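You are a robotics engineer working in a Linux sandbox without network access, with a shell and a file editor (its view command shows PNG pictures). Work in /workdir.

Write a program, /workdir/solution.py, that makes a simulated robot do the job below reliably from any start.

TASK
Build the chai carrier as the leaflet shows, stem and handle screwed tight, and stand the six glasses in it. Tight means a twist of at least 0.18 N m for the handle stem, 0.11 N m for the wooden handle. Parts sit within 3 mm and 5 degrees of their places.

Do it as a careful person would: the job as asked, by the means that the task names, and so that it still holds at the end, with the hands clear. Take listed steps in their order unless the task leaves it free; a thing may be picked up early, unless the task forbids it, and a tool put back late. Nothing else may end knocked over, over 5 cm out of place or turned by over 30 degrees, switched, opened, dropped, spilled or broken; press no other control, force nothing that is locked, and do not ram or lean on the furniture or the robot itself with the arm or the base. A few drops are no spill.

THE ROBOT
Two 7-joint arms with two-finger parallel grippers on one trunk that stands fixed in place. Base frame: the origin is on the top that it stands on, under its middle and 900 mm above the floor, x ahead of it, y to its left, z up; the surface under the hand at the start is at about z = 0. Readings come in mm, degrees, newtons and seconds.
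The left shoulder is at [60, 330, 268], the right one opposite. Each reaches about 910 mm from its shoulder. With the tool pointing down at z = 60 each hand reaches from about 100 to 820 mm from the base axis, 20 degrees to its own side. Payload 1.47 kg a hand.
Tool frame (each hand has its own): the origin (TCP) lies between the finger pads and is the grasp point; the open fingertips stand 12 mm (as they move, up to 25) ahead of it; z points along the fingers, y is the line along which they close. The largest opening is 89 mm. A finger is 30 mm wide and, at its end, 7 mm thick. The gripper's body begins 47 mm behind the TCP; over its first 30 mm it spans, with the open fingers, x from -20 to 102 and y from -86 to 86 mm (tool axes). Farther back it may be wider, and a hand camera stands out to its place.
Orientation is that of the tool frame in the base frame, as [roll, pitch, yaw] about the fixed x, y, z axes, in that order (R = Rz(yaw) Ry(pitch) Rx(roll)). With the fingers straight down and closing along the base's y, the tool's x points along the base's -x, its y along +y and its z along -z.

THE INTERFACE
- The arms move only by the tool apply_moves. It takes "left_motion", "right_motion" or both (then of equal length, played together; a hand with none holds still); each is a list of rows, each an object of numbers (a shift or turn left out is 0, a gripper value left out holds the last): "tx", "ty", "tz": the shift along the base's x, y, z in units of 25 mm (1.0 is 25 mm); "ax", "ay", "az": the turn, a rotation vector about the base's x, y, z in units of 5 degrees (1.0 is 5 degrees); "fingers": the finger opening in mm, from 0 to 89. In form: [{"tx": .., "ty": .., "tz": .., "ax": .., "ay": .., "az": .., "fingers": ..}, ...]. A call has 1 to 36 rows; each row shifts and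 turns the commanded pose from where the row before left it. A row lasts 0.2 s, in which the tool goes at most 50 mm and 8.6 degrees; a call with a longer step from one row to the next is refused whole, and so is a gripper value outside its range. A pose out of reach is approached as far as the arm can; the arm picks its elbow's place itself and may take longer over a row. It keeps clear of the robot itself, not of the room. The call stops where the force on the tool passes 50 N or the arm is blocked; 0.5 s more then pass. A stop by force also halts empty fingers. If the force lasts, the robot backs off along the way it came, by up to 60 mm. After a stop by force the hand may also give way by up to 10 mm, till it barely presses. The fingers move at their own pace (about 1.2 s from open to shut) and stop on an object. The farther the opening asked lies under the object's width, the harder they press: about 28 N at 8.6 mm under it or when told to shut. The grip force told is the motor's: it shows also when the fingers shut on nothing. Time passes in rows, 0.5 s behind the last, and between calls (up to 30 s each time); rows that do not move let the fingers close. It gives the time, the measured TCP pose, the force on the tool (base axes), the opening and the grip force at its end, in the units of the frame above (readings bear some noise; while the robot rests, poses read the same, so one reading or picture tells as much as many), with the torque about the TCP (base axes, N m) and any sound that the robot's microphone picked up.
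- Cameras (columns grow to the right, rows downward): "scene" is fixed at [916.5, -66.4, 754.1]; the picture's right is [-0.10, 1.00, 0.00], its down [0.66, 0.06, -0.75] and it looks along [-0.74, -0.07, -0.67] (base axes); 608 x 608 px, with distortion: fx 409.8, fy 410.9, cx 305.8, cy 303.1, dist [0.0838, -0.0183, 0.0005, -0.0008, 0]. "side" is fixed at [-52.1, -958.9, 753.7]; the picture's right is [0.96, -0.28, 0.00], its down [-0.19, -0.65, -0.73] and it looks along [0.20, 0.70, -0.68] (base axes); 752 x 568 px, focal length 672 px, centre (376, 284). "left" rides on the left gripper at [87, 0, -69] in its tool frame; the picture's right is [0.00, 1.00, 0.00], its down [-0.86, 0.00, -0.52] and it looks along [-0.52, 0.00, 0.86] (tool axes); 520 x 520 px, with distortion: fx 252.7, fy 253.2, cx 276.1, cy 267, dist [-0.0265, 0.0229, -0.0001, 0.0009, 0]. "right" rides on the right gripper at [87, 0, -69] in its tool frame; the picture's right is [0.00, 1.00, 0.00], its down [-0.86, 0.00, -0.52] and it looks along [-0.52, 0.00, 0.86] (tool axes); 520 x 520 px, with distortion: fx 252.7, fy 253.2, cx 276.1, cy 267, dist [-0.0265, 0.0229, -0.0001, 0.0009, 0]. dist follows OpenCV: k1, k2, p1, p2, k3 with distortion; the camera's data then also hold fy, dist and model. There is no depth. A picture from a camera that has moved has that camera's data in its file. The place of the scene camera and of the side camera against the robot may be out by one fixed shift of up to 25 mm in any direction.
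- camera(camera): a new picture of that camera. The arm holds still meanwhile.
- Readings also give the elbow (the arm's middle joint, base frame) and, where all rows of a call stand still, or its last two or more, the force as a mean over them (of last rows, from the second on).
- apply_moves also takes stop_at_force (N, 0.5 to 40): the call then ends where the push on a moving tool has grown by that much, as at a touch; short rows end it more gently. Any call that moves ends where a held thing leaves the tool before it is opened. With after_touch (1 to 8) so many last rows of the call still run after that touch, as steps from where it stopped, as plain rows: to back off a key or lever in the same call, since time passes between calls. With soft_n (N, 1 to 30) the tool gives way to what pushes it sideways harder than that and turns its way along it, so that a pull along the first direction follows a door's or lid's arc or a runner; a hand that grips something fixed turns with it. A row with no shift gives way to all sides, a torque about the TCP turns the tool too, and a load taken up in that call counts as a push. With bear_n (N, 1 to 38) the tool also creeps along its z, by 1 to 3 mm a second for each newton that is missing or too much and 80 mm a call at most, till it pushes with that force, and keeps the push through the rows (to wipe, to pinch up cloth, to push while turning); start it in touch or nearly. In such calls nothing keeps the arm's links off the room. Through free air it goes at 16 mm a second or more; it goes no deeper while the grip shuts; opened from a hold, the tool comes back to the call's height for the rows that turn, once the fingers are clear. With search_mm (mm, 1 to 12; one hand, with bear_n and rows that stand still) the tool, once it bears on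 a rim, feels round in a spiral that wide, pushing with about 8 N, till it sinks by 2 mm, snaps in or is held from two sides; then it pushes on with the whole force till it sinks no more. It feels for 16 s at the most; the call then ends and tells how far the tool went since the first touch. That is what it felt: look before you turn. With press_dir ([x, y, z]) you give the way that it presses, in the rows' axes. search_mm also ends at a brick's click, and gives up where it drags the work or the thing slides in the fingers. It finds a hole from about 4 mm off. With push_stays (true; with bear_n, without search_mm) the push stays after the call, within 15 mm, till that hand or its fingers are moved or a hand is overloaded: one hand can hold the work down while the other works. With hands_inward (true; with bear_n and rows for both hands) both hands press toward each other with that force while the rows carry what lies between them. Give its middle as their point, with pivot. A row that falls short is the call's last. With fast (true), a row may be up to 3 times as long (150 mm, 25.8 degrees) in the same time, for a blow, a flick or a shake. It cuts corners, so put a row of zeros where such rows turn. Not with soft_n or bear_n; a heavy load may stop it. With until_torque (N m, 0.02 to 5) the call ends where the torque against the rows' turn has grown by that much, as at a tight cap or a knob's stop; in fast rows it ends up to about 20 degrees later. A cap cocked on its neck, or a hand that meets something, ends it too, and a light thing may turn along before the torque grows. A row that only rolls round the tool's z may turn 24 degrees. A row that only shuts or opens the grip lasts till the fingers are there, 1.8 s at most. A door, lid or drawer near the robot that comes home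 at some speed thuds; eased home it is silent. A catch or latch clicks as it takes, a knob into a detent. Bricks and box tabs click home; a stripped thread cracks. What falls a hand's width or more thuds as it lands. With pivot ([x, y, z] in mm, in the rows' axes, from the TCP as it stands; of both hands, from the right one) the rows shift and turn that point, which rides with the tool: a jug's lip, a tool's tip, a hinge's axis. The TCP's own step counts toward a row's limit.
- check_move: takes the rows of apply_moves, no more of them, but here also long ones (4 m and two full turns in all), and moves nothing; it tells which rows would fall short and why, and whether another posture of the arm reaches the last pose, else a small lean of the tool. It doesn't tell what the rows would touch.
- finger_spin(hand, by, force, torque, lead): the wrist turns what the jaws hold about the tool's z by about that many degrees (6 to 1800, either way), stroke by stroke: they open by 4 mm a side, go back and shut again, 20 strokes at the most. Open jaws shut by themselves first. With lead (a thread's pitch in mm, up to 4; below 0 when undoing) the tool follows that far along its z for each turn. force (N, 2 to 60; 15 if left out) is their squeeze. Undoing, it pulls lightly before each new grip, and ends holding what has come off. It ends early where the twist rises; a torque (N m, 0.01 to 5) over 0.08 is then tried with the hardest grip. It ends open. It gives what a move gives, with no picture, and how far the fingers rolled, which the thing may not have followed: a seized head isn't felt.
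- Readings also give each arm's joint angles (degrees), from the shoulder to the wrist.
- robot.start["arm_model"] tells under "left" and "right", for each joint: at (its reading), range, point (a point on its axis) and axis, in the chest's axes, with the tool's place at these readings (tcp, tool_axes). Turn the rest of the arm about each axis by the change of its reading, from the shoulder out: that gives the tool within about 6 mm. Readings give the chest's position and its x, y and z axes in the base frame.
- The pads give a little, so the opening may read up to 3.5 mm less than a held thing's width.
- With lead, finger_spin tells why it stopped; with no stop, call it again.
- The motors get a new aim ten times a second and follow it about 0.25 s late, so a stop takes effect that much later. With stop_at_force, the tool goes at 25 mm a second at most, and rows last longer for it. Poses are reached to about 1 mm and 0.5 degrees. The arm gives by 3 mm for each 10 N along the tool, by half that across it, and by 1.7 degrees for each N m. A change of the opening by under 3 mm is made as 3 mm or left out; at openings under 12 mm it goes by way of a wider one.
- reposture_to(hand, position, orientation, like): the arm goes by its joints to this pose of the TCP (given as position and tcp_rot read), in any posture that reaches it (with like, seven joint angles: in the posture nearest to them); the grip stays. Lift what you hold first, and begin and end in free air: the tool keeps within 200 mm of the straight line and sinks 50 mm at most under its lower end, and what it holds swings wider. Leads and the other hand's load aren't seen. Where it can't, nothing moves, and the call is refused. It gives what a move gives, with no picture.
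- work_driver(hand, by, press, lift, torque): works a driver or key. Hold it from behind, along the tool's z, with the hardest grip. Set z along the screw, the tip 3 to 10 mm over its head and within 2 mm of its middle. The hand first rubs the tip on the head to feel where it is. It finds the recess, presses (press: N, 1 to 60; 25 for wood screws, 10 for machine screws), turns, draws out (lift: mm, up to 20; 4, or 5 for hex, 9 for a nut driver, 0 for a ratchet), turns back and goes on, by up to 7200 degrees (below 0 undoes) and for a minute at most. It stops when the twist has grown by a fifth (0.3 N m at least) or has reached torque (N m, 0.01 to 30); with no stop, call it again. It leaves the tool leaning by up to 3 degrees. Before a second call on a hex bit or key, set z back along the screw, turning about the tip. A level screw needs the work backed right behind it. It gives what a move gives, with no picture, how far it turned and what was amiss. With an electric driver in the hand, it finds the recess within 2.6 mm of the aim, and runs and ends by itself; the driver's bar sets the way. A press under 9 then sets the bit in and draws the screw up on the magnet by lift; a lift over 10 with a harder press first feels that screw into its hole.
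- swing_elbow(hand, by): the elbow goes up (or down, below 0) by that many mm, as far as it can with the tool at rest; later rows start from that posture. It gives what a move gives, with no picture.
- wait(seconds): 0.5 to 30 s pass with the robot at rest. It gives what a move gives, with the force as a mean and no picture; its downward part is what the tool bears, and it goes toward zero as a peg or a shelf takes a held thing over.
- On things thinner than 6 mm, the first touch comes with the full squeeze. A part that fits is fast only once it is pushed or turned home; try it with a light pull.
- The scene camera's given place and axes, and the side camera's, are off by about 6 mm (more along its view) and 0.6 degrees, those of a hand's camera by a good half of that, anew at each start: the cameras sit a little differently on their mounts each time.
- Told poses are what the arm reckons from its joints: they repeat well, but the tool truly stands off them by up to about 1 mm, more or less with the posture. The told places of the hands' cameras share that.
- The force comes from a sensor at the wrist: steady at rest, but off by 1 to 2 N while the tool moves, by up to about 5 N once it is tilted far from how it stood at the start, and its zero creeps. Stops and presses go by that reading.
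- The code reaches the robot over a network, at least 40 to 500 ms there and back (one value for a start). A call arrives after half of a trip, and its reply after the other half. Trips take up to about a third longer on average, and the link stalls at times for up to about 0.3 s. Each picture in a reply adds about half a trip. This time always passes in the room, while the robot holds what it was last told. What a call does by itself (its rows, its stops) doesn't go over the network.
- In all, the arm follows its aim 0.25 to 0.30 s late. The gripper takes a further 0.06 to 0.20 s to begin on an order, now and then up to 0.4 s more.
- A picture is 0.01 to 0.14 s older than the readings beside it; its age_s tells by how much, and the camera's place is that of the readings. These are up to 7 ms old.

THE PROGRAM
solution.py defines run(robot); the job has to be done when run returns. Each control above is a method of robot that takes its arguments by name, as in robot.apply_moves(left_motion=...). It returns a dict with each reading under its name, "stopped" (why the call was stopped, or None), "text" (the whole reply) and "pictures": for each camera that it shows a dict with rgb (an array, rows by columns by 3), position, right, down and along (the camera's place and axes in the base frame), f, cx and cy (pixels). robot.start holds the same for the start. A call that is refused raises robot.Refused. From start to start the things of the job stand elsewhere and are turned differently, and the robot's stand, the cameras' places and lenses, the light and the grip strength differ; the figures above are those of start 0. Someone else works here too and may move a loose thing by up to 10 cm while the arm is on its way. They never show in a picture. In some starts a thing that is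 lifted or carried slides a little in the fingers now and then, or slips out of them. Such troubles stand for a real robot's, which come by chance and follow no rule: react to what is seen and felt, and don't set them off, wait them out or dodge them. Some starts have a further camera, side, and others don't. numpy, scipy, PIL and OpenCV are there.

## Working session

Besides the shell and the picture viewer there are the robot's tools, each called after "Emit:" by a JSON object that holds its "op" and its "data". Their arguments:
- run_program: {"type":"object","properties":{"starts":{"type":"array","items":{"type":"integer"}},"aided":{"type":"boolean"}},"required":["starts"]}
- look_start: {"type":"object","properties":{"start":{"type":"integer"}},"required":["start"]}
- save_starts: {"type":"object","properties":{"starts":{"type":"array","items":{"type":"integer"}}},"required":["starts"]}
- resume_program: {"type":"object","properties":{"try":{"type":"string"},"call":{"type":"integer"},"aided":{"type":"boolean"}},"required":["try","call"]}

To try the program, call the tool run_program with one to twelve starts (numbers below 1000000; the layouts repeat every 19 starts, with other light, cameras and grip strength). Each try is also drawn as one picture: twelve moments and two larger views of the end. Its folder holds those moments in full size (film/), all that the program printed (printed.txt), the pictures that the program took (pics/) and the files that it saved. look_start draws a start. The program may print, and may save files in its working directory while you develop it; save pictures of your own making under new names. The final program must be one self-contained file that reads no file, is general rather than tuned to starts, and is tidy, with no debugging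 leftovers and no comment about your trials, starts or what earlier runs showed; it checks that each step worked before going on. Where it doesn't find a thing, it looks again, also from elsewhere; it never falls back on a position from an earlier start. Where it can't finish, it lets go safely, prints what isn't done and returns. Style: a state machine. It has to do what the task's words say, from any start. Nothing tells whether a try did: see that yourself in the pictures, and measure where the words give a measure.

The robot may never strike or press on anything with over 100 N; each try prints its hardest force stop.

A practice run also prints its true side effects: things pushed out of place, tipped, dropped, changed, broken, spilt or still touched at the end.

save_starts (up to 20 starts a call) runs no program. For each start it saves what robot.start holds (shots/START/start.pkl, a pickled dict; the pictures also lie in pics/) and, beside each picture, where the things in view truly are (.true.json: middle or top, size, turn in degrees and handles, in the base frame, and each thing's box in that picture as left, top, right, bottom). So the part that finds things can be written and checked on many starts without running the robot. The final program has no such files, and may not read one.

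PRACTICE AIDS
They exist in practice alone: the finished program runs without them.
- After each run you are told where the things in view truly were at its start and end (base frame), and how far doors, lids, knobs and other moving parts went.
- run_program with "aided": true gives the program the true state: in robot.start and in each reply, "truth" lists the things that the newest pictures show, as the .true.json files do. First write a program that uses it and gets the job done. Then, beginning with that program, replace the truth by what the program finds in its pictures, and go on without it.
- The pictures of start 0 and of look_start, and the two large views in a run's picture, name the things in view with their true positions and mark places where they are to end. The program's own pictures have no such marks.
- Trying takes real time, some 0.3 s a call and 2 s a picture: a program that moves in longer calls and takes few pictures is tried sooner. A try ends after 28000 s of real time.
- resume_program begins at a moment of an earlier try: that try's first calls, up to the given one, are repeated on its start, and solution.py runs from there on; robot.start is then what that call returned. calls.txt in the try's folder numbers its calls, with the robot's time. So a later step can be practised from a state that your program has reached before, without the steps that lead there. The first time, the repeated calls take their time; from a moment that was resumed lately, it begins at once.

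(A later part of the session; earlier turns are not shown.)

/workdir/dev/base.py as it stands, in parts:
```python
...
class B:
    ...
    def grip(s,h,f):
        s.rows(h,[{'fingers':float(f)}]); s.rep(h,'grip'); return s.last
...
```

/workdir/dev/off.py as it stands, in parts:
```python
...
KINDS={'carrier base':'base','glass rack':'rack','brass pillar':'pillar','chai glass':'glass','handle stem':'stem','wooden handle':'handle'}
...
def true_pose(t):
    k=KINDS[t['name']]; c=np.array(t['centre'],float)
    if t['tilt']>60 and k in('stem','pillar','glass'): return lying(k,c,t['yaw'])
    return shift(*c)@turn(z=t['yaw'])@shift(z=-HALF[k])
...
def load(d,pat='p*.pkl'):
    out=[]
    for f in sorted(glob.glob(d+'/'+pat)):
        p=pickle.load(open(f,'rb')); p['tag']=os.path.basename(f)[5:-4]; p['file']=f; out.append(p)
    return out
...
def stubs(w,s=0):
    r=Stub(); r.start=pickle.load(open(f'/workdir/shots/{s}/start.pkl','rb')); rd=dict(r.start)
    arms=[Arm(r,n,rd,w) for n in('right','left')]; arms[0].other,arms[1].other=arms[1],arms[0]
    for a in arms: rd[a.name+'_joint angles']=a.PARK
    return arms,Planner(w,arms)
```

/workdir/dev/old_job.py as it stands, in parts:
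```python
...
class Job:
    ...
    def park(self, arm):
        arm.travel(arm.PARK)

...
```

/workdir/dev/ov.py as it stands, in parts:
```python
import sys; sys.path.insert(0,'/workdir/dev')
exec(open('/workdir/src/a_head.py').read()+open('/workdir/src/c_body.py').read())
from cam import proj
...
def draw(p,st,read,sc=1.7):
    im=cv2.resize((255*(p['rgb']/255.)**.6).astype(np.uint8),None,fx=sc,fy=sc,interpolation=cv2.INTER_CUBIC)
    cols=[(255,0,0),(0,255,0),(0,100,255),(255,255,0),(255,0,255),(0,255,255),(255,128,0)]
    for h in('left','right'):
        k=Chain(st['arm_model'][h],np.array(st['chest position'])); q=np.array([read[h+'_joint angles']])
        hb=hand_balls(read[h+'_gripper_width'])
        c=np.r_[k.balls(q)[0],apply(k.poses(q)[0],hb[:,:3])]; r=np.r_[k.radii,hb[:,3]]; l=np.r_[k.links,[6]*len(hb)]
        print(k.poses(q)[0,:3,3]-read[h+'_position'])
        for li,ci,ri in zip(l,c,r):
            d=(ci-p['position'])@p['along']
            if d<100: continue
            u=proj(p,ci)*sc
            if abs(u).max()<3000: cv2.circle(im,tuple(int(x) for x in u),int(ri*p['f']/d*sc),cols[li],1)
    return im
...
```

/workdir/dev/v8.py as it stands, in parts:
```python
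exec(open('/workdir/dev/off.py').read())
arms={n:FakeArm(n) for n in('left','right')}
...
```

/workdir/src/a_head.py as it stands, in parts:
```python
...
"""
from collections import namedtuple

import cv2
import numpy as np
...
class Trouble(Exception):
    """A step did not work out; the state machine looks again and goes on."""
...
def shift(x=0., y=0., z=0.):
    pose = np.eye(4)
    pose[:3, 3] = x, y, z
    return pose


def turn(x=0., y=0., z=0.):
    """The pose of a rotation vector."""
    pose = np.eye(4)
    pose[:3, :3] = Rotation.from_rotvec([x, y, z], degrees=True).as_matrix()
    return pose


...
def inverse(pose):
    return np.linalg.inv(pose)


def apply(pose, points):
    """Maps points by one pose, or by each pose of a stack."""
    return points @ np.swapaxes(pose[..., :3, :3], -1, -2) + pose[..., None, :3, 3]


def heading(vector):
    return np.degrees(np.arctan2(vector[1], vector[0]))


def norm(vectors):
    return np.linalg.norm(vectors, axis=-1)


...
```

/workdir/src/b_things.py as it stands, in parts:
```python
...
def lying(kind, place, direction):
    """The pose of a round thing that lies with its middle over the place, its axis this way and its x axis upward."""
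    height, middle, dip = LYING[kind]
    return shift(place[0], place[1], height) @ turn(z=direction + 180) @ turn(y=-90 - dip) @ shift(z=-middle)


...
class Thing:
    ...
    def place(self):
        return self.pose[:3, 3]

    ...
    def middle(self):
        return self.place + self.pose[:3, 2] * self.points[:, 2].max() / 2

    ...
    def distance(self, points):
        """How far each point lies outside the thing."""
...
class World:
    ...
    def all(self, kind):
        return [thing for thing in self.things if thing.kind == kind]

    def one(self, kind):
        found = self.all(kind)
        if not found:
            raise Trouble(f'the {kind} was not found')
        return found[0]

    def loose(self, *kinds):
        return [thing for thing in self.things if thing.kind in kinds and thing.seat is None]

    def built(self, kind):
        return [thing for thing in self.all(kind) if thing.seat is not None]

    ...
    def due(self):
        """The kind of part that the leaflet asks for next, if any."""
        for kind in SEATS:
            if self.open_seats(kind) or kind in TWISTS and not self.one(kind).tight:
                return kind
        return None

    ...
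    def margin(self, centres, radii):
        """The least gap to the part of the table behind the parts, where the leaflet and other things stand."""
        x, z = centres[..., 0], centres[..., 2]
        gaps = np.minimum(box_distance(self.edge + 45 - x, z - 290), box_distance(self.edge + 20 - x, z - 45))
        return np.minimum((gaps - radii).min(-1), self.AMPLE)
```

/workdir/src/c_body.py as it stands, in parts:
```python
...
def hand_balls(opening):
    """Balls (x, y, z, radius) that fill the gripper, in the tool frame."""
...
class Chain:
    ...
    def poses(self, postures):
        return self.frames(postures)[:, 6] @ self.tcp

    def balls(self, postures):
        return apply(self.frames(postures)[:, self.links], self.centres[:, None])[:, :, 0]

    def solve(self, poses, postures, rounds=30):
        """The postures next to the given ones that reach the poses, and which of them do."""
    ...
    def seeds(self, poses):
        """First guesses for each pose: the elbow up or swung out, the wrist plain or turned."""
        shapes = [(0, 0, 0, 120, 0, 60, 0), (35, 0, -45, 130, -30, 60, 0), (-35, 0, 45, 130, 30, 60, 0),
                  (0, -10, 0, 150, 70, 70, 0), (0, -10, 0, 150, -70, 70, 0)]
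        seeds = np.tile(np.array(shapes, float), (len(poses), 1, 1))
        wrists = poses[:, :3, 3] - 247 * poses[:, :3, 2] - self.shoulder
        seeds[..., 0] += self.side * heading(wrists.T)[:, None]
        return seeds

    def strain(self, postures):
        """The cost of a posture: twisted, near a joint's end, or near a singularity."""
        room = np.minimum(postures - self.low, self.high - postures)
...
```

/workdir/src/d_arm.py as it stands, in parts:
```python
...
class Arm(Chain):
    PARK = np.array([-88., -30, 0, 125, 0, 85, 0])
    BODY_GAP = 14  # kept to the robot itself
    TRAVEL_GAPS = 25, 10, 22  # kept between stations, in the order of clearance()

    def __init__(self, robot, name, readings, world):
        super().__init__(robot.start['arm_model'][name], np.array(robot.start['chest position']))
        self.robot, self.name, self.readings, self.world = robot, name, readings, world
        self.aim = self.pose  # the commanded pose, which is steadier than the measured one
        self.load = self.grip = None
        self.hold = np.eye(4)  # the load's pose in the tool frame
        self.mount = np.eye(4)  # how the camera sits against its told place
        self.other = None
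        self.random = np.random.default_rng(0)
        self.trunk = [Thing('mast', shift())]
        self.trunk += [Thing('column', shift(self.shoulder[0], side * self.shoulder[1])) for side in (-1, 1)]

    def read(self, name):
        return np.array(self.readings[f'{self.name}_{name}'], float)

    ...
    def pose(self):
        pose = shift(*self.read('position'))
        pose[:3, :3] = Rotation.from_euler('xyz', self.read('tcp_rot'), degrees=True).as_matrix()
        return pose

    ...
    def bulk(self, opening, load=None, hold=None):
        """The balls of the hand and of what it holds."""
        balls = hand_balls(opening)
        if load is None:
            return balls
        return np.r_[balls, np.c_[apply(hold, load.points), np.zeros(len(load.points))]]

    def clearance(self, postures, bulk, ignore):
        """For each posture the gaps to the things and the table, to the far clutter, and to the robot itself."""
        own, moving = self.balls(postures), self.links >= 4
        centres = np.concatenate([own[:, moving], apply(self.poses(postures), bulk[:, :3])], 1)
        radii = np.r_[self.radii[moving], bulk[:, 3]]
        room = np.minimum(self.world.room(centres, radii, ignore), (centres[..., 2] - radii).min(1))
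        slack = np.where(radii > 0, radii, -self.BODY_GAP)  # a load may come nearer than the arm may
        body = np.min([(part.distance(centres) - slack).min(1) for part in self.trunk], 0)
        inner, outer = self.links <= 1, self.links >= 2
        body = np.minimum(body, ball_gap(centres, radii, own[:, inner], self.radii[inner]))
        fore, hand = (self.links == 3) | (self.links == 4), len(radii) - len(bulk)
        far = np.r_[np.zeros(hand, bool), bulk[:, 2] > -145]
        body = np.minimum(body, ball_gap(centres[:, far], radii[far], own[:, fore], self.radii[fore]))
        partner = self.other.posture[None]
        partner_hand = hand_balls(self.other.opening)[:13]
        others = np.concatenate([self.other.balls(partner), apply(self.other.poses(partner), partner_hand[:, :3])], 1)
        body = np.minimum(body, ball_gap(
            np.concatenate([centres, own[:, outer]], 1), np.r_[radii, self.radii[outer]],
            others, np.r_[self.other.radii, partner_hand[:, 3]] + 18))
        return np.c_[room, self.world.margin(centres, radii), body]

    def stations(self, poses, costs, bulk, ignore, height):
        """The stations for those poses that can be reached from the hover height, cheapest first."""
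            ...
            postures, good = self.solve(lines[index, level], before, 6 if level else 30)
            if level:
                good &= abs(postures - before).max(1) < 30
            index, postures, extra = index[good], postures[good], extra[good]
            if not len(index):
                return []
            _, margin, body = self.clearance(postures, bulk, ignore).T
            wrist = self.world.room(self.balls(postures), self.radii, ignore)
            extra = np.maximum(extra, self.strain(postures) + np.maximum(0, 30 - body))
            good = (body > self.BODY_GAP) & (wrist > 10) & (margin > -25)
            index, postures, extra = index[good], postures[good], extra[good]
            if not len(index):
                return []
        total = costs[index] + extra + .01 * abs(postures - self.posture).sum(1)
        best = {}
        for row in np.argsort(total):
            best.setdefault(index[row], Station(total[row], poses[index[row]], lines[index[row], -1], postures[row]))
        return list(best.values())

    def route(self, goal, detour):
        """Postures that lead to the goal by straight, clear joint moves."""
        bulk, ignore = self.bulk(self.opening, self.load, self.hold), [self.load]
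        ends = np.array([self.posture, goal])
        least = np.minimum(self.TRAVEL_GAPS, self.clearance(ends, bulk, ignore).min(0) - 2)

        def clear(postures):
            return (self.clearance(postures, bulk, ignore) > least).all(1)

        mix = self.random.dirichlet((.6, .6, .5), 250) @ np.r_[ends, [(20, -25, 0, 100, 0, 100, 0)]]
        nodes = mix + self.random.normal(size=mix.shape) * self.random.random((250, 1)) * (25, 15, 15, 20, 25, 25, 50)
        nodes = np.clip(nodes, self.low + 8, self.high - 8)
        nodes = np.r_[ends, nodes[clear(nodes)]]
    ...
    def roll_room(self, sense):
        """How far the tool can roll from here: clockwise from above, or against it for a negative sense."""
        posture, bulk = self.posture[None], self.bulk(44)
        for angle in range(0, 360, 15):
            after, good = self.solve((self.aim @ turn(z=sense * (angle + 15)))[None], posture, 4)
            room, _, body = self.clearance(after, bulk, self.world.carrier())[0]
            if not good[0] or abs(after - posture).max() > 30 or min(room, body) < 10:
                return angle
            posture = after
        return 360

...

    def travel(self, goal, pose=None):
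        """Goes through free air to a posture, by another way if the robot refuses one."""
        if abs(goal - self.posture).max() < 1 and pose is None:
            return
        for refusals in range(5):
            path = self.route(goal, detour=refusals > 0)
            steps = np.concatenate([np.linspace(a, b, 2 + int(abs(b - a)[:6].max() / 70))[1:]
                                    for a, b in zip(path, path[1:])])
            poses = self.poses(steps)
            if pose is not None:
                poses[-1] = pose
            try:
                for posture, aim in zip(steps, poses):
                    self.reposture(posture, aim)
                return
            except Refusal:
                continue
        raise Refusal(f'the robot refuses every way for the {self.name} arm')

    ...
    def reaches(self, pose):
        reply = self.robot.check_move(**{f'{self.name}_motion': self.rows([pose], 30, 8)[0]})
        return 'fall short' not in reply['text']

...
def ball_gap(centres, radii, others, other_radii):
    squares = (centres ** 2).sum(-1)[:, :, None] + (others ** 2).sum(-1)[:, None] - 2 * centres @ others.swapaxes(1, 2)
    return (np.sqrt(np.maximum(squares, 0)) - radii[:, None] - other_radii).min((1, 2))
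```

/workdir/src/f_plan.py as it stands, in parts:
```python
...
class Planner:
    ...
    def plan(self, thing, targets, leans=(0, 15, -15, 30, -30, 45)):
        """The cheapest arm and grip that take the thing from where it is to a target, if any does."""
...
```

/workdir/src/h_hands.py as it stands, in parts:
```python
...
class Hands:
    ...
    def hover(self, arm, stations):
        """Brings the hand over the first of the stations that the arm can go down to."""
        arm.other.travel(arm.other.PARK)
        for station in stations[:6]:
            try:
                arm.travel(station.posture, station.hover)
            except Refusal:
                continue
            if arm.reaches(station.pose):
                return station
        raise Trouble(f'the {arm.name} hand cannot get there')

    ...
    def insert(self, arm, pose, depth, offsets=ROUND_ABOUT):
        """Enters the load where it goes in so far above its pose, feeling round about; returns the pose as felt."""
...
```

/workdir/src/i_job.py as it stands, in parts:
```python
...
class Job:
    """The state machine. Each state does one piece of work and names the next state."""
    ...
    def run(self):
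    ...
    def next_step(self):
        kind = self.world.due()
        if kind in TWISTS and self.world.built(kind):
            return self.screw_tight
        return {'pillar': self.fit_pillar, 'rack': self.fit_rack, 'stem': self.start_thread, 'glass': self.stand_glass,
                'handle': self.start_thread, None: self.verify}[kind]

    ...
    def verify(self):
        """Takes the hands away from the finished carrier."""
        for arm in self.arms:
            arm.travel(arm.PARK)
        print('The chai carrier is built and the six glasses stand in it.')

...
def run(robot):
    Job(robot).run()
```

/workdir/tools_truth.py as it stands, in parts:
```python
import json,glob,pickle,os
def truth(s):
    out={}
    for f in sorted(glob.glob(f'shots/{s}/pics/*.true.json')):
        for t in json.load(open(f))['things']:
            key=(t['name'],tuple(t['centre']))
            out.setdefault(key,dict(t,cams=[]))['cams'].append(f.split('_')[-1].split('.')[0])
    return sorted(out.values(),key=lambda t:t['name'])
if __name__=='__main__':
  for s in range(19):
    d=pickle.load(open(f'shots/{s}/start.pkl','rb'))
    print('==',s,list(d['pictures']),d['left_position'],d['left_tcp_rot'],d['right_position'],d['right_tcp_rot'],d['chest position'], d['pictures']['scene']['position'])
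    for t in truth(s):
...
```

```bash
cd /workdir && cp -r src /workdir/dev/src_023 && python - <<'E'
import re
def sub(f,a,b,n=1):
    s=open(f).read(); assert s.count(a)>=1,(f,a); open(f,'w').write(s.replace(a,b) if n==0 else s.replace(a,b,n))
sub('src/c_body.py','''        seeds[..., 0] += self.side * heading(wrists.T)[:, None]
        return seeds
''','''        seeds[..., 0] += self.side * heading(wrists.T)[:, None]
        tools = self.poses(seeds.reshape(-1, 7)).reshape(len(poses), -1, 4, 4)
        seeds[..., 6] = np.sign(self.axes[6] @ self.tcp[:3, 2]) * heading((inverse(tools) @ poses[:, None])[..., 0].T).T
        return seeds
''')
sub('src/d_arm.py','''    def clearance(self, postures, bulk, ignore):
        """For each posture the gaps to the things and the table, to the far clutter, and to the robot itself."""
        own, moving = self.balls(postures), self.links >= 4
        centres = np.concatenate([own[:, moving], apply(self.poses(postures), bulk[:, :3])], 1)
        radii = np.r_[self.radii[moving], bulk[:, 3]]
        room = np.minimum(self.world.room(centres, radii, ignore), (centres[..., 2] - radii).min(1))
        slack = np.where(radii > 0, radii, -self.BODY_GAP)  # a load may come nearer than the arm may
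        body = np.min([(part.distance(centres) - slack).min(1) for part in self.trunk], 0)
        inner, outer = self.links <= 1, self.links >= 2
        body = np.minimum(body, ball_gap(centres, radii, own[:, inner], self.radii[inner]))
        fore, hand = (self.links == 3) | (self.links == 4), len(radii) - len(bulk)
        far = np.r_[np.zeros(hand, bool), bulk[:, 2] > -145]
        body = np.minimum(body, ball_gap(centres[:, far], radii[far], own[:, fore], self.radii[fore]))
        partner = self.other.posture[None]
        partner_hand = hand_balls(self.other.opening)[:13]
        others = np.concatenate([self.other.balls(partner), apply(self.other.poses(partner), partner_hand[:, :3])], 1)
        body = np.minimum(body, ball_gap(
            np.concatenate([centres, own[:, outer]], 1), np.r_[radii, self.radii[outer]],
            others, np.r_[self.other.radii, partner_hand[:, 3]] + 18))
        return np.c_[room, self.world.margin(centres, radii), body]
''','''    def clearance(self, postures, bulk, ignore, partner=PARK):
        """For each posture the gaps to the things and the table, to the far clutter, and to the robot itself.

        The last is what is left over after the distances that the robot insists on. Partner is the other arm's posture.
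        """
        own, moving = self.balls(postures), self.links >= 4
        centres = np.concatenate([own[:, moving], apply(self.poses(postures), bulk[:, :3])], 1)
        radii = np.r_[self.radii[moving], bulk[:, 3]]
        room = np.minimum(self.world.room(centres, radii, ignore), (centres[..., 2] - radii).min(1))
        body = [(part.distance(centres) - radii - (38 if part.kind == 'column' else 14) * (radii > 0)).min(1) - 1
                for part in self.trunk]
        inner, fore, outer = self.links <= 1, (self.links == 3) | (self.links == 4), self.links >= 2
        keep = np.r_[np.where(self.links[moving] == 4, 36, 20), np.full(len(bulk), 20)]
        body.append(ball_gap(centres, radii + keep, own[:, inner], self.radii[inner]))
        hand = np.r_[np.zeros(moving.sum(), bool), bulk[:, 2] > -145]
        body.append(ball_gap(centres[:, hand], radii[hand] + 14, own[:, fore], self.radii[fore]))
        other, other_hand = self.other, hand_balls(self.other.opening)
        others = np.concatenate([other.balls(partner[None]), apply(other.poses(partner[None]), other_hand[:, :3])], 1)
        body.append(ball_gap(np.concatenate([centres, own[:, outer]], 1), np.r_[radii, self.radii[outer]] + 48,
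                             others, np.r_[other.radii, other_hand[:, 3]]))
        return np.c_[room, self.world.margin(centres, radii), np.min(body, 0)]
''')
sub('src/d_arm.py','''    BODY_GAP = 14  # kept to the robot itself
    TRAVEL_GAPS = 25, 10, 22  # kept between stations, in the order of clearance()
''','''    TRAVEL_GAPS = 25, 10, 4  # kept between stations, in the order of clearance()
''')
sub('src/d_arm.py','''        self.other = None
''','''        self.other = None
        self.barred = []  # postures that the robot would not take or go down from
''')
sub('src/d_arm.py','''np.maximum(0, 30 - body))
            good = (body > self.BODY_GAP) & (wrist > 10) & (margin > -25)''','''np.maximum(0, 12 - body) + 8 * np.maximum(0, -body))
            good = (body > -12) & (wrist > 10) & (margin > -25)''')
sub('src/d_arm.py','''        total = costs[index] + extra + .01 * abs(postures - self.posture).sum(1)
''','''        total = costs[index] + extra + .01 * abs(postures - self.posture).sum(1)
        for posture in self.barred:
            total += 150 * (abs(postures - posture).max(1) < 12)
''')
sub('src/d_arm.py','''self.clearance(ends, bulk, ignore).min(0) - 2)''','''self.clearance(ends, bulk, ignore, self.other.posture).min(0) - 2)''')
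sub('src/d_arm.py','''return (self.clearance(postures, bulk, ignore) > least).all(1)''','''return (self.clearance(postures, bulk, ignore, self.other.posture) > least).all(1)''')
sub('src/d_arm.py','''min(room, body) < 10:''','''room < 10 or body < -4:''')
sub('src/d_arm.py','''    def travel(self, goal, pose=None):
        """Goes through free air to a posture, by another way if the robot refuses one."""
        if abs(goal - self.posture).max() < 1 and pose is None:
            return
''','''    def park(self):
        if abs(self.PARK - self.posture).max() > 10:
            self.travel(self.PARK)

    def travel(self, goal, pose=None):
        """Goes through free air to a posture, by another way if the robot refuses one."""
''')
E
cat dev/k4.py; cat dev/layouts.py; python tools_truth.py | grep -v "glass\b\|pillar" | head -120
```

```text
exec(open('/workdir/dev/k2.py').read().split("if __name__")[0])
import re
def cat(d,q=None):
    G=collections.defaultdict(lambda:999)
    for g,a,b,z in pairs(d,q):
        k=('col' if b=='column' else 'mast' if b=='mast' else 'sh' if b[:2]=='L0' else 'up')+'-'+('hand' if a[0]!='L' else a[:2])
        G[k]=min(G[k],g)
    return G
keys=['col-hand','sh-hand','up-hand','col-L5','sh-L5','up-L5','sh-L4','up-L4','col-L4','col-L3','mast-hand']
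print(keys)
for arm,q,w in [('right',[-34.6,-50.1,-0.4,163.5,4.8,96.2,9.3],14),('right',[-32.6,-49.8,-1.2,162.8,4.2,96.3,8.7],14),('right',[95.9,59.3,-52.7,52.2,-1.7,84.8,92.9],69),('right',[93.3,57.2,-52.7,48.8,0.1,85.7,84.7],69),('left',[58.4,27.7,2.2,95.3,27.3,110.5,-152.5],24),('left',[47.1,-53,57.8,173,-27.8,83.1,109],60),('left',[51.2,-47.2,57.7,173,-16.7,72.8,109.6],60),('right',[97.8,-41.6,3.4,172.6,0.1,78.9,-4.2],69),('left',[39.5,37.7,46.9,80.5,-27.9,73.7,140.9],42)]:
    G=cat(dict(arm=arm,q=np.array(q),w=w)); c=C[arm]; o=C['left' if arm=='right' else 'right']
    P=np.r_[c.balls(np.array([q]))[0],apply(c.poses(np.array([q]))[0],hand_balls(w)[:,:3])]; r=np.r_[c.radii,hand_balls(w)[:,3]]
    og=ball_gap(P[None],r,o.balls(Arm.PARK[None]),o.radii)
    print(arm,np.array([G[k] for k in keys]),'other',og,c.poses(np.array([q]))[0][:3,3])
# postures that were really taken
A=[]
for f in glob.glob('/workdir/runs/023_*/moves.txt'):
    for l in open(f):
        g=re.search(r'(\w+) (left|right) .* w ([\d.]+) .* q \[(.*?)\]',l)
        if g and 'fell' not in l: A.append((g[2],np.array(g[4].split(),float),float(g[3]),g[1]))
for ctl in('reposture_to','apply_moves'):
    X=np.array([[G[k] for k in keys]+[a[1][3]] for a in A if a[3]==ctl for G in [cat(dict(arm=a[0],q=a[1],w=a[2]))]])
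    print(ctl,len(X)); print(np.percentile(X,[0,.3,1,5,95,99,100],axis=0).round())
H=np.array([[G[k] for k in keys]+[d['q'][3]] for d in D if d['hit'] for G in [cat(d)]])
for lim in ([14,14,14,14,14,14,14,14,14,14,14,177],[36,16,16,36,16,16,26,36,14,14,5,177],[40,20,20,40,20,20,30,38,14,14,10,173]):
    bad=(H[:,:-1]<lim[:-1]).any(1)|(H[:,-1]>=lim[-1]-.01); print(bad.mean(),(~bad).sum())
print(H[~bad].round())
import sys; sys.path.insert(0,'/workdir')
from tools_truth import truth
import numpy as np, cv2
W=np.full((4*360,5*440,3),255,np.uint8)
for s in range(19):
    im=np.full((360,440,3),255,np.uint8)
    k=0.34
    P=lambda x,y:(int(190-y*k),int(300-x*k))
    for y in(330,-330): cv2.circle(im,P(60,y),int(63*k),(0,0,0),2)
    cv2.circle(im,P(0,0),3,(0,0,0),-1)
    for t in truth(s):
        c=np.array(t['centre'][:2]); n=t['name']
        if 'size' not in t: continue
        a=np.radians(t['yaw']); u=np.array([np.cos(a),np.sin(a)]); v=np.array([-u[1],u[0]])
        sx,sy=t['size'][:2]
        if n=='chai glass': cv2.circle(im,P(*c),int(29*k),(0,160,0),2); continue
        if n=='handle stem':
            cv2.arrowedLine(im,P(*(c-45*u)),P(*(c+45*u)),(0,160,255),3); continue
        col={'carrier base':(0,0,160),'glass rack':(0,120,200),'leaflet':(120,120,120)}.get(n,(200,0,0))
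        pts=np.array([P(*(c+i*u*sx/2+j*v*sy/2)) for i,j in[(1,1),(1,-1),(-1,-1),(-1,1)]])
        cv2.polylines(im,[pts],True,col,2)
        if n=='carrier base':
            hs=[c+i*118*u+j*72*v for i in(1,-1) for j in(1,-1)]
            print(s,sorted([(int(np.linalg.norm(h-[60,-330])),int(np.linalg.norm(h-[60,330]))) for h in hs]),int(np.linalg.norm(c-[60,-330])),int(np.linalg.norm(c-[60,330])))
    cv2.putText(im,str(s),(5,25),0,0.9,(0,0,0),2); cv2.rectangle(im,(0,0),(439,359),(0,0,0),1)
    W[(s//5)*360:(s//5+1)*360,(s%5)*440:(s%5+1)*440]=im
cv2.imwrite('/tmp/lay.png',W)
== 0 ['scene', 'right', 'left', 'side'] [462.3, -20.0, 351.9] [-180.0, 0.0, 180.0] [406.4, -496.4, 279.1] [180.0, 0.1, 179.9] [-0.1, -0.1, 267.9] [916.5 -66.4 754.1]
   carrier base  [274, -200, 39] [260, 168, 78] -90.0 0 le ri sc si 
   handle stem   [420, -199, 13] [27, 27, 90] 58.0 91 le ri sc si 
   leaflet       [591, -21, 133] [420, 193, 265] -91.0 0 le ri sc si 
   parts board   [429, -470, 12] [230, 50, 23] -90.0 0 le ri sc si 
   wooden handle [429, -552, 32] [80, 24, 32] 0.0 0 le ri sc si 
== 1 ['scene', 'right', 'left', 'side'] [423.3, 285.6, 267.4] [-180.0, 0.0, 180.0] [383.7, -78.0, 316.1] [-179.9, -0.1, -179.9] [0.2, 0.0, 267.9] [  602.8 -1057.2   835.8]
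   carrier base  [206, -33, 39] [260, 168, 78] -173.0 0 le ri sc si 
   handle stem   [110, 147, 13] [27, 27, 90] 11.0 91 le ri sc si 
   leaflet       [586, 226, 133] [420, 193, 265] -85.0 0 le ri sc si 
   watering can  [650, -220, 105] [329, 108, 209] 160.0 0 le ri sc si 
   wooden handle [429, -352, 32] [80, 24, 32] 0.0 0 le ri sc si 
== 2 ['scene', 'right', 'left', 'side'] [455.8, -78.1, 278.8] [-179.9, 0.0, 179.9] [549.9, -330.0, 278.4] [-180.0, 0.1, 179.9] [-0.1, -0.1, 267.9] [-113.3  224.5  842. ]
   carrier base  [224, -250, 39] [260, 168, 78] -90.0 0 le ri sc si 
   handle stem   [149, 40, 13] [27, 27, 90] -113.0 91 le ri sc si 
   leaflet       [540, -106, 133] [420, 193, 265] -82.0 0 le ri sc si 
   watering can  [600, -470, 105] [329, 108, 209] 160.0 0 le ri sc si 
   wooden handle [379, -602, 32] [80, 24, 32] 0.0 0 le ri sc si 
== 3 ['scene', 'right', 'left', 'side'] [439.8, 252.1, 281.2] [180.0, 0.0, -179.8] [369.0, -131.2, 311.3] [-180.0, 0.0, 180.0] [0.1, -0.1, 268.1] [-151.3  421.9  952.1]
   carrier base  [274, 0, 39] [260, 168, 78] -90.0 0 le ri sc si 
   handle stem   [115, -67, 13] [27, 27, 90] -134.0 91 le ri sc si 
   leaflet       [596, 152, 133] [420, 193, 265] -85.0 0 le ri sc si 
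   parts board   [429, -270, 12] [230, 50, 23] -90.0 0 le ri sc si 
   wooden handle [429, -352, 32] [80, 24, 32] 0.0 0 le ri sc si 
== 4 ['scene', 'right', 'left', 'side'] [386.0, 65.6, 350.3] [-180.0, 0.0, 180.0] [333.6, -204.6, 360.9] [-180.0, 0.0, -179.9] [0.1, -0.2, 267.9] [ 724.8 -661.1  680.6]
   carrier base  [200, -84, 39] [260, 168, 78] 89.0 0 le ri sc si 
   handle stem   [393, -100, 13] [27, 27, 90] 68.0 91 le ri sc si 
   leaflet       [604, 50, 133] [420, 193, 265] -89.0 0 le ri sc si 
   parts board   [429, -370, 12] [230, 50, 23] -90.0 0 le ri sc si 
   wooden handle [429, -452, 32] [80, 24, 32] 0.0 0 le ri sc si 
== 5 ['scene', 'right', 'left', 'side'] [328.6, 212.6, 356.3] [180.0, 0.0, -180.0] [443.0, -133.1, 291.2] [180.0, 0.0, -180.0] [-0.2, -0.0, 268.0] [ 984.2  461.5 1135.5]
   carrier base  [220, -56, 39] [260, 168, 78] -7.0 0 le ri sc si 
   handle stem   [242, 226, 13] [27, 27, 90] -167.0 91 le ri sc si 
   parts board   [429, -270, 12] [230, 50, 23] -90.0 0 le ri sc si 
   watering can  [650, -220, 105] [329, 108, 209] 160.0 0 le ri sc si 
   wooden handle [429, -352, 32] [80, 24, 32] 0.0 0 le ri sc si 
== 6 ['scene', 'right', 'left', 'side'] [434.3, 160.9, 274.0] [-180.0, 0.0, -180.0] [425.8, -180.4, 280.7] [-179.9, 0.0, -179.9] [0.0, -0.0, 267.9] [ 897.6 -338.7  790.9]
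   carrier base  [264, -110, 39] [260, 168, 78] -92.0 0 le ri sc si 
   handle stem   [423, 322, 13] [27, 27, 90] 24.0 91 le ri sc si 
   leaflet       [607, 44, 133] [420, 193, 265] -89.0 0 le ri sc si 
   watering can  [650, -320, 105] [329, 108, 209] 160.0 0 le ri sc si 
   wooden handle [424, -453, 32] [80, 24, 32] -1.0 0 le ri sc si 
== 7 ['scene', 'right', 'left', 'side'] [461.1, -38.6, 233.5] [180.0, 0.0, -180.0] [447.4, -455.3, 306.3] [180.0, 0.0, -179.9] [0.0, -0.1, 268.0] [ 934.3 -437.9  732.8]
   carrier base  [304, -204, 39] [260, 168, 78] -90.0 0 le ri sc si 
   handle stem   [21, -158, 13] [27, 27, 90] 122.0 91 le ri sc si 
   leaflet       [579, -73, 133] [420, 193, 265] -82.0 0 le ri sc si 
   watering can  [650, -420, 105] [329, 108, 209] 160.0 0 le ri sc si 
   wooden handle [429, -552, 32] [80, 24, 32] 0.0 0 le ri sc si 
== 8 ['scene', 'right', 'left', 'side'] [462.2, -22.2, 304.7] [180.0, 0.0, 180.0] [432.0, -427.9, 272.2] [-180.0, 0.0, -180.0] [0.1, -0.0, 268.0] [885.7 301.4 656.7]
   carrier base  [262, -197, 39] [260, 168, 78] -91.0 0 le ri sc si 
   handle stem   [206, 193, 13] [27, 27, 90] -179.0 91 le ri sc si 
   leaflet       [594, -58, 133] [420, 193, 265] -92.0 0 le ri sc si 
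   parts board   [429, -470, 12] [230, 50, 23] -90.0 0 le ri sc si 
   wooden handle [429, -552, 32] [80, 24, 32] 0.0 0 le ri sc si 
== 9 ['scene', 'right', 'left', 'side'] [388.1, -55.6, 312.1] [180.0, 0.1, -179.9] [384.1, -493.6, 295.4] [-180.0, 0.0, -179.9] [0.1, -0.1, 268.1] [ 686.6 -738.6  791.8]
   carrier base  [258, -251, 39] [260, 168, 78] 179.0 0 le ri sc si 
   handle stem   [213, -114, 13] [27, 27, 90] -14.0 91 le ri sc si 
   leaflet       [578, -67, 133] [420, 193, 265] -94.0 0 le ri sc si 
   parts board   [429, -470, 12] [230, 50, 23] -90.0 0 le ri sc si 
   wooden handle [429, -552, 32] [80, 24, 32] 0.0 0 le ri sc si 
== 10 ['scene', 'right', 'left', 'side'] [460.8, 35.8, 232.7] [179.9, -0.1, -180.0] [224.5, -694.6, 341.5] [179.9, 0.0, 179.9] [0.1, 0.1, 268.1] [ 675.8 -604.6  903.6]
   carrier base  [245, -251, 39] [260, 168, 78] -89.0 0 le ri sc si 
   flask cup     [760, 100, 241] [74, 72, 66] 90.0 0 le ri sc si 
   handle stem   [174, 214, 13] [27, 27, 90] -34.0 91 le ri sc si 
   leaflet       [544, -36, 133] [420, 193, 265] -87.0 0 le ri sc si 
   wooden handle [379, -602, 32] [80, 24, 32] 0.0 0 le ri sc si 
== 11 ['scene', 'right', 'left', 'side'] [386.0, 64.2, 338.0] [-179.9, 0.0, 180.0] [263.5, -675.1, 305.5] [-180.0, 0.0, -180.0] [0.0, -0.2, 268.1] [-198.9  291.9  863.4]
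   carrier base  [262, -207, 39] [260, 168, 78] -89.0 0 le ri sc si 
   handle stem   [122, 129, 13] [27, 27, 90] -174.0 91 le ri sc si 
   leaflet       [602, -66, 133] [420, 193, 265] -88.0 0 le ri sc si 
   plate rest    [236, -521, 10] [90, 180, 20] -90.0 0 le ri sc si 
   wooden handle [429, -552, 32] [80, 24, 32] 0.0 0 le ri sc si 
== 12 ['scene', 'right', 'left', 'side'] [458.3, -64.1, 233.1] [-180.0, 0.0, -180.0] [430.5, -474.6, 280.5] [180.0, 0.0, 180.0] [0.1, 0.0, 268.1] [-245.   341.6  791.5]
   carrier base  [274, -200, 39] [260, 168, 78] -90.0 0 le ri sc si 
   handle stem   [148, -223, 13] [27, 27, 90] -125.0 91 le ri sc si 
   leaflet       [592, -51, 133] [420, 193, 265] -89.0 0 le ri sc si 
   parts board   [429, -470, 12] [230, 50, 23] -90.0 0 le ri sc si 
   wooden handle [429, -552, 32] [80, 24, 32] 0.0 0 le ri sc si 
== 13 ['scene', 'right', 'left', 'side'] [384.8, 72.5, 314.1] [-180.0, 0.0, -180.0] [378.5, -266.3, 310.0] [180.0, 0.0, -179.9] [0.2, 0.0, 268.0] [898.6 -36.4 774.9]
   carrier base  [198, -91, 39] [260, 168, 78] -65.0 0 le ri sc si 
   handle stem   [394, -51, 13] [27, 27, 90] 120.0 91 le ri sc si 
   leaflet       [610, 55, 133] [420, 193, 265] -91.0 0 le ri sc si 
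   parts board   [429, -370, 12] [230, 50, 23] -90.0 0 le ri sc si 
   wooden handle [429, -452, 32] [80, 24, 32] 0.0 0 le ri sc si 
== 14 ['scene', 'right', 'left', 'side'] [523.4, 35.3, 294.2] [-180.0, 0.0, -180.0] [372.9, -273.6, 308.3] [-179.9, -0.1, 180.0] [0.1, -0.0, 268.0] [  508.7 -1119.1   862.4]
   carrier base  [276, -99, 39] [260, 168, 78] -92.0 0 le ri sc si 
   handle stem   [113, -85, 13] [27, 27, 90] -94.0 91 le ri sc si 
   leaflet       [593, 65, 133] [420, 193, 265] -87.0 0 le ri sc si 
   spray bottle  [767, 6, 225] [] None None le ri sc si 
   wooden handle [429, -452, 32] [80, 24, 32] 0.0 0 le ri sc si 
== 15 ['scene', 'right', 'left', 'side'] [415.6, 203.8, 254.4] [-180.0, 0.0, 180.0] [371.9, -122.0, 314.3] [179.9, 0.0, -180.0] [-0.0, 0.1, 267.8] [ 732.6 -998.3  899.7]
   carrier base  [255, -114, 39] [260, 168, 78] -83.0 0 le ri sc si 
   handle stem   [401, 313, 13] [27, 27, 90] 80.0 91 le ri sc si 
   leaflet       [604, 36, 133] [420, 193, 265] -94.0 0 le ri sc si 
   watering can  [650, -320, 105] [329, 108, 209] 160.0 0 le ri sc si 
   wooden handle [429, -452, 32] [80, 24, 32] 0.0 0 le ri sc si 
== 16 ['scene', 'right', 'left', 'side'] [368.1, 133.4, 334.3] [-180.0, 0.0, -180.0] [373.2, -118.2, 326.8] [-180.0, 0.0, -179.9] [-0.1, 0.2, 267.9] [-283.6  309.3  818.8]
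   carrier base  [274, -100, 39] [260, 168, 78] -90.0 0 le ri sc si 
   handle stem   [293, 173, 13] [27, 27, 90] -98.0 91 le ri sc si 
   leaflet       [590, 34, 133] [420, 193, 265] -83.0 0 le ri sc si 
   watering can  [650, -320, 105] [329, 108, 209] 160.0 0 le ri sc si 
   wooden handle [429, -452, 32] [80, 24, 32] 0.0 0 le ri sc si 
== 17 ['scene', 'right', 'left', 'side'] [461.0, -39.3, 233.5] [-180.0, 0.0, 180.0] [185.3, -710.6, 282.8] [180.0, -0.1, -180.0] [-0.0, -0.2, 267.9] [  736.8 -1020.9  1051.3]
   carrier base  [254, -256, 39] [260, 168, 78] -88.0 0 le ri sc si 
   handle stem   [125, -84, 13] [27, 27, 90] 52.0 91 le ri sc si 
   leaflet       [529, -69, 133] [420, 193, 265] -90.0 0 le ri sc si 
   plate rest    [144, -587, 10] [90, 180, 20] -60.0 0 le ri sc si 
   wooden handle [375, -609, 32] [80, 24, 32] -1.0 0 le ri sc si 
== 18 ['scene', 'right', 'left', 'side'] [430.3, 169.2, 290.2] [-180.0, 0.0, -180.0] [370.6, -126.2, 338.6] [180.0, 0.0, 180.0] [-0.1, 0.1, 267.9] [ 333.  -877.3  698. ]
   carrier base  [255, -117, 39] [260, 168, 78] 169.0 0 le ri sc si 
   handle stem   [262, 189, 13] [27, 27, 90] 146.0 91 le ri sc si 
   leaflet       [580, 134, 133] [420, 193, 265] -90.0 0 le ri sc si 
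   spray bottle  [767, 6, 225] [] None None le ri sc si 
   wooden handle [429, -452, 32] [80, 24, 32] 0.0 0 le ri sc si 
```

```bash
cd /workdir && python - <<'E'
def sub(f,a,b,n=1):
    s=open(f).read(); assert s.count(a)>=1,(f,a); open(f,'w').write(s.replace(a,b) if n==0 else s.replace(a,b,n))
sub('src/h_hands.py','''        arm.other.travel(arm.other.PARK)
        for station in stations[:6]:
            try:
                arm.travel(station.posture, station.hover)
            except Refusal:
                continue
            if arm.reaches(station.pose):
                return station
''','''        arm.other.park()
        for station in stations[:6]:
            with suppress(Refusal):
                arm.travel(station.posture, station.hover)
                if arm.reaches(station.pose):
                    return station
            arm.barred.append(station.posture)
''')
sub('src/a_head.py','from collections import namedtuple\n','from collections import namedtuple\nfrom contextlib import suppress\n')
sub('src/i_job.py','arm.travel(arm.PARK)','arm.park()')
E
cat > dev/dry.py <<'E'
# kinematic dry run of the whole job: no pictures, no forces.  dry.py SEED...   (seed<19: true layout; else scattered)
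exec(open('/workdir/dev/off.py').read()); sys.path.insert(0,'/workdir'); os.chdir('/workdir')
from tools_truth import truth
np.set_printoptions(precision=0)
V=int(os.environ.get('V',0)); FAULT=os.environ.get('F','')
def fill(w,T):
    for t in T:
        if t['name'] not in KINDS: continue
        k=KINDS[t['name']]; P=true_pose(t); w.things.append(Thing(k,P))
        if k=='rack': w.things.append(Thing('rest',P@shift(z=-20)))
        if k in('pillar','handle'): w.things.append(Thing('board',shift(*P[:2,3])@turn(z=90))); w.edge=P[0,3]+25
def gap(t,others):
    p=apply(t.pose,t.points); p=np.r_[p,p*(1,1,0)+(0,0,8),p*(1,1,0)+(0,0,22)]
    return min(o.distance(p).min() for o in others if o is not t)
def scatter(w,t,rng,trunk,pose,g):
    for _ in range(3000):
        t.pose=pose(); m=t.middle
        if gap(t,w.things+trunk)>g and m[0]>15 and norm(m[:2])>120: return True
class Fake:
    class Refused(Exception): pass
    def __init__(s,n):
        s.start=pickle.load(open(f'/workdir/shots/{n%19}/start.pkl','rb')); s.t=0; s.width={'left':0,'right':0}
    def arm(s,n): return next(a for a in s.job.arms if a.name==n)
    def reply(s,a,q,w=None,stopped=None):
        P=a.poses(q[None])[0]; n=a.name
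        return {n+'_position':P[:3,3],n+'_tcp_rot':Rotation.from_matrix(P[:3,:3]).as_euler('xyz',degrees=True),n+'_joint angles':q,n+'_gripper_width':a.opening if w is None else w,'stopped':stopped}
    def reposture_to(s,hand,position,orientation,like):
        a=s.arm(hand); P=shift(*position); P[:3,:3]=Rotation.from_euler('xyz',orientation,degrees=True).as_matrix()
        q,ok=a.solve(P[None],np.array([like])); s.t+=1+abs(q[0]-a.posture).max()/40
        if not ok[0]: raise s.Refused('ik')
        return s.reply(a,q[0])
    def follow(s,k):
        n='left' if 'left_motion' in k else 'right'; a=s.arm(n); q=a.posture[None]; P=a.aim.copy(); w=a.opening
        for r in k[n+'_motion']:
            if 'fingers' in r: w=max(r['fingers'],s.width[n]); s.t+=.8; continue
            P[:3,3]+=[25*r[x] for x in('tx','ty','tz')]; P[:3,:3]=turn(*[5*r[x] for x in('ax','ay','az')])[:3,:3]@P[:3,:3]; s.t+=.2
            q2,ok=a.solve(P[None],q,6)
            if abs(q2-q).max()>40 or norm(a.poses(q2)[0][:3,3]-P[:3,3])>2 or a.clearance(q2,a.bulk(w),[])[0,2]<-14: return a,q[0],w,False
            q=q2
        return a,q[0],w,True
    def apply_moves(s,**k): a,q,w,ok=s.follow(k); s.t+=1; return s.reply(a,q,w)
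    def check_move(s,**k): return {'text':'' if s.follow(k)[3] else 'fall short'}
def d(t): return f"{t.kind}{t.middle[:2]}{'' if t.upright else '_'}"
def play(seed):
    r=Fake(seed); j=r.job=Job(r); w=j.world; fill(w,truth(seed%19)); rng=np.random.default_rng(seed); ev=[]; trunk=j.arms[0].trunk
    def say(*a):
        ev.append(' '.join(map(str,a)))
        if V: print('  ',ev[-1])
    if seed>=19:
        for t in w.loose('glass','stem'):
            xy=lambda:(rng.uniform(20,w.edge-25),rng.uniform(-330,330))
            scatter(w,t,rng,trunk,(lambda:shift(*xy())) if t.kind=='glass' else (lambda:lying('stem',xy(),rng.uniform(0,360))),30)
    E=j.eyes; E.look=lambda a:setattr(r,'t',r.t+1); E.follow=lambda v,t,*a,**k:t.pose; E.follow_carrier=E.shows=lambda *a,**k:True; E.newcomers=E.inspect=lambda *a,**k:False
    def survey():
        r.t+=50
        for a in j.arms: a.park()
        return j.next_step() if w.built('pillar') else j.clear_site
    j.survey=survey; H=j.hands; faults=[FAULT] if FAULT else []
    g0=H.grasp
    def grasp(t,plan):
        r.width[plan.arm.name]=plan.grip.width; g0(t,plan)
        if plan.cost>130 or V: say('grasp',d(t),plan.arm.name,'cost %.0f'%plan.cost,'grip %.0f'%plan.grip.cost,plan.arm.posture if V else '')
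    H.grasp=grasp; p0=H.pick
    def pick(t,plan):
        p0(t,plan)
        if t.kind in faults and rng.random()<(.3 if t.kind in('glass','pillar') else 1):
            faults.remove(t.kind); c=t.place[:2].copy() if rng.random()<.7 else w.one('base').place[:2]; plan.arm.load=None; r.width[plan.arm.name]=0
            def xy():
                p=c+rng.normal(size=2)*60; return min(p[0],w.edge+20),p[1]
            scatter(w,t,rng,trunk,lambda:lying(t.kind,xy(),rng.uniform(0,360)),2); say('DROP',d(t)); raise Trouble('dropped')
    H.pick=pick
    def screw(a):
        say('screw room',a.load.kind,a.name,a.roll_room(1),a.roll_room(-1)) if a.roll_room(1)+a.roll_room(-1)<270 or V else 0
        a.load.tight=True; r.t+=70
    H.screw=screw; s0=H.release
    def release(a,pose,seat=None):
        t=a.load; s0(a,pose,seat)
        if seat is None or V: say('put',d(t))
    H.release=release
    import io,contextlib; o=io.StringIO(); t0=time.time(); j.MOST_TROUBLES=5
    with contextlib.redirect_stdout(o): pass
    P=print; out=[]
    globals()['print']=lambda *a,**k:(P(*a,**k) if a and a[0]=='  ' else out.append(' '.join(map(str,a))))
    try: j.run()
    finally: globals()['print']=P
    ok=w.due() is None
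    print(seed,'OK ' if ok else 'FAIL','sim %.0f cpu %.0f'%(r.t,time.time()-t0),'; '.join(ev[:14]) if not V else '',j.troubles or '','' if ok else out[0],flush=True); return j
if __name__=='__main__':
    for a in sys.argv[1:]:
        for s in (range(*map(int,a.split(':'))) if ':' in a else [int(a)]): play(s)
E
export OMP_NUM_THREADS=1 OPENBLAS_NUM_THREADS=1; (timeout 550 python dev/dry.py 0:10 > /tmp/a.txt 2>&1 &  timeout 550 python dev/dry.py 10:19 > /tmp/b.txt 2>&1; wait); cat /tmp/a.txt /tmp/b.txt | cut -c1-420
```

```text
0 OK  sim 1002 cpu 123 put stem[ 420. -199.]_; put stem[ 420. -199.]_; put stem[ 420. -199.]_; put stem[110.  90.]_; put stem[170. 105.] ['the right hand cannot get there', 'the right hand cannot get there', 'the right hand cannot get there'] 
1 FAIL sim 2696 cpu 146 put base[218. -33.]; put glass[410. 135.]; put glass[410.  75.]; put glass[410. 135.]; put glass[410.  75.]; put glass[410. 135.]; put glass[410.  75.]; put glass[410. 135.]; put glass[410.  75.]; put glass[410. 135.]; put glass[410.  75.]; put glass[410. 135.]; put glass[410.  75.]; put glass[410. 135.]  Not done: rack (1), stem (1), glass (6), handle (1), tightening the stem, tightening the 
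<string>:1123: UserWarning: Gimbal lock detected. Setting third angle to zero since it is not possible to uniquely determine all angles.
<string>:474: UserWarning: Gimbal lock detected. Setting third angle to zero since it is not possible to uniquely determine all angles.
```

```bash
cd /workdir && export OMP_NUM_THREADS=1 OPENBLAS_NUM_THREADS=1; cat > /tmp/p.py <<'E'
__name__='x'
exec(open('/workdir/dev/dry.py').read())
import cProfile,pstats
V=1
cProfile.run('play(int(sys.argv[1]))','/tmp/prof')
pstats.Stats('/tmp/prof').sort_stats('cumtime').print_stats(22)
E
timeout 500 python /tmp/p.py 0 2>&1 | cut -c1-170
```

```text
   grasp pillar[ 429. -380.] right cost 27 grip 0 [ -8.   1.  -0. 149.  -0.  30. 112.]
   put pillar[ 346. -318.]
   grasp pillar[ 429. -420.] right cost 26 grip 0 [-14.   2.  -0. 147.  -0.  30. 106.]
   put pillar[346. -82.]
   grasp pillar[ 429. -460.] right cost 27 grip 0 [-19.   4.  -0. 145.  -0.  31. 101.]
   put pillar[202. -82.]
   grasp pillar[ 429. -500.] right cost 64 grip 30 [-39.  11.   2. 138.  44.  45.  48.]
   put pillar[ 202. -318.]
   grasp rack[ 235. -527.] right cost 25 grip 0 [-48. -14.  -0. 171.  -0.  23.  53.]
   put rack[ 274. -200.]
   grasp stem[ 420. -199.]_ right cost 96 grip 22 [ 22.  11.  -0. 142.  -1.  28. -34.]
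   put stem[ 420. -199.]_
   grasp stem[ 420. -199.]_ right cost 99 grip 22 [ 22.  11.  -0. 142.  -1.  28. -34.]
   put stem[ 420. -199.]_
   grasp stem[ 420. -199.]_ right cost 108 grip 22 [ 22.  11.  -0. 142.  -1.  28. -34.]
   put stem[ 420. -199.]_
   grasp stem[ 420. -199.]_ right cost 86 grip 18 [ 25.  14.  -1. 134. -14.  48. -23.]
   put stem[110.  90.]_
   grasp stem[110.  90.]_ right cost 46 grip 0 [  66.   41.    1.   98.   25.   82. -156.]
   put stem[170. 105.]
   grasp stem[170. 105.] right cost 13 grip 0 [ 76.  11.   0. 133.  -0.  37.   1.]
   screw room stem right 195 195
   put stem[ 274. -200.]
   grasp glass[178. -12.] right cost 15 grip 0 [ 70.  -9.   0. 155.   0.  34. -38.]
   put glass[ 318. -200.]
   grasp glass[417. -12.] right cost 29 grip 0 [  42.   14.    0.  126.   -0.   40. -102.]
   put glass[ 230. -200.]
   grasp glass[  25. -160.] right cost 43 grip 15 [108. -36.   0. 174.  -7.  56. -18.]
   put glass[ 230. -122.]
   grasp glass[322. 101.] right cost 15 grip 0 [ 59.  19.   0. 120.  -0.  42. -21.]
   put glass[ 318. -122.]
   grasp glass[278. 202.] right cost 19 grip 0 [ 68.  30.   0. 102.  -0.  48.  -5.]
   put glass[ 318. -278.]
   grasp glass[397. 263.] right cost 43 grip 15 [61. 41. -0. 89. -1. 35.  3.]
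   put glass[ 230. -278.]
   grasp handle[ 429. -552.] right cost 34 grip 0 [-31.  11.  -0. 137.  -0.  32. 149.]
   screw room handle right 45 330
   put handle[ 274. -200.]
0 OK  sim 1002 cpu 129  ['the right hand cannot get there', 'the right hand cannot get there', 'the right hand cannot get there'] 
Mon Dec 28 03:36:55 2026    /tmp/prof

         28355842 function calls (28348934 primitive calls) in 129.131 seconds

   Ordered by: cumulative time
   List reduced from 493 to 22 due to restriction <22>

   ncalls  tottime  percall  cumtime  percall filename:lineno(function)
        1    0.000    0.000  129.133  129.133 {built-in method builtins.exec}
        1    0.000    0.000  129.133  129.133 <string>:1(<module>)
        1    0.000    0.000  129.133  129.133 <string>:44(play)
        1    0.000    0.000  129.124  129.124 <string>:1314(run)
       18    0.003    0.000  124.722    6.929 <string>:1362(fetch)
        7    0.000    0.000  113.785   16.255 <string>:1430(start_thread)
        5    0.000    0.000  111.953   22.391 <string>:1235(set_aside)
    11126    2.379    0.000  110.578    0.010 <string>:365(clearance)
       57    0.002    0.000  106.190    1.863 <string>:484(travel)
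       21    0.003    0.000  106.007    5.048 <string>:1156(carry)
       57    1.210    0.021  105.742    1.855 <string>:426(route)
       39    0.002    0.000  105.703    2.710 <string>:1118(hover)
     8707    0.113    0.000   98.589    0.011 <string>:432(clear)
    12633   10.934    0.001   52.978    0.004 <string>:190(room)
    33378   28.437    0.001   33.771    0.001 <string>:554(ball_gap)
   274465    8.341    0.000   32.875    0.000 <string>:126(distance)
  1107024   26.671    0.000   26.671    0.000 {method 'reduce' of 'numpy.ufunc' objects}
   488347    0.419    0.000   24.960    0.000 <string>:58(norm)
   927295   18.680    0.000   18.680    0.000 <string>:136(box_distance)
      357    0.093    0.000   17.953    0.050 <string>:387(stations)
       19    0.005    0.000   14.788    0.778 <string>:824(plan)
```

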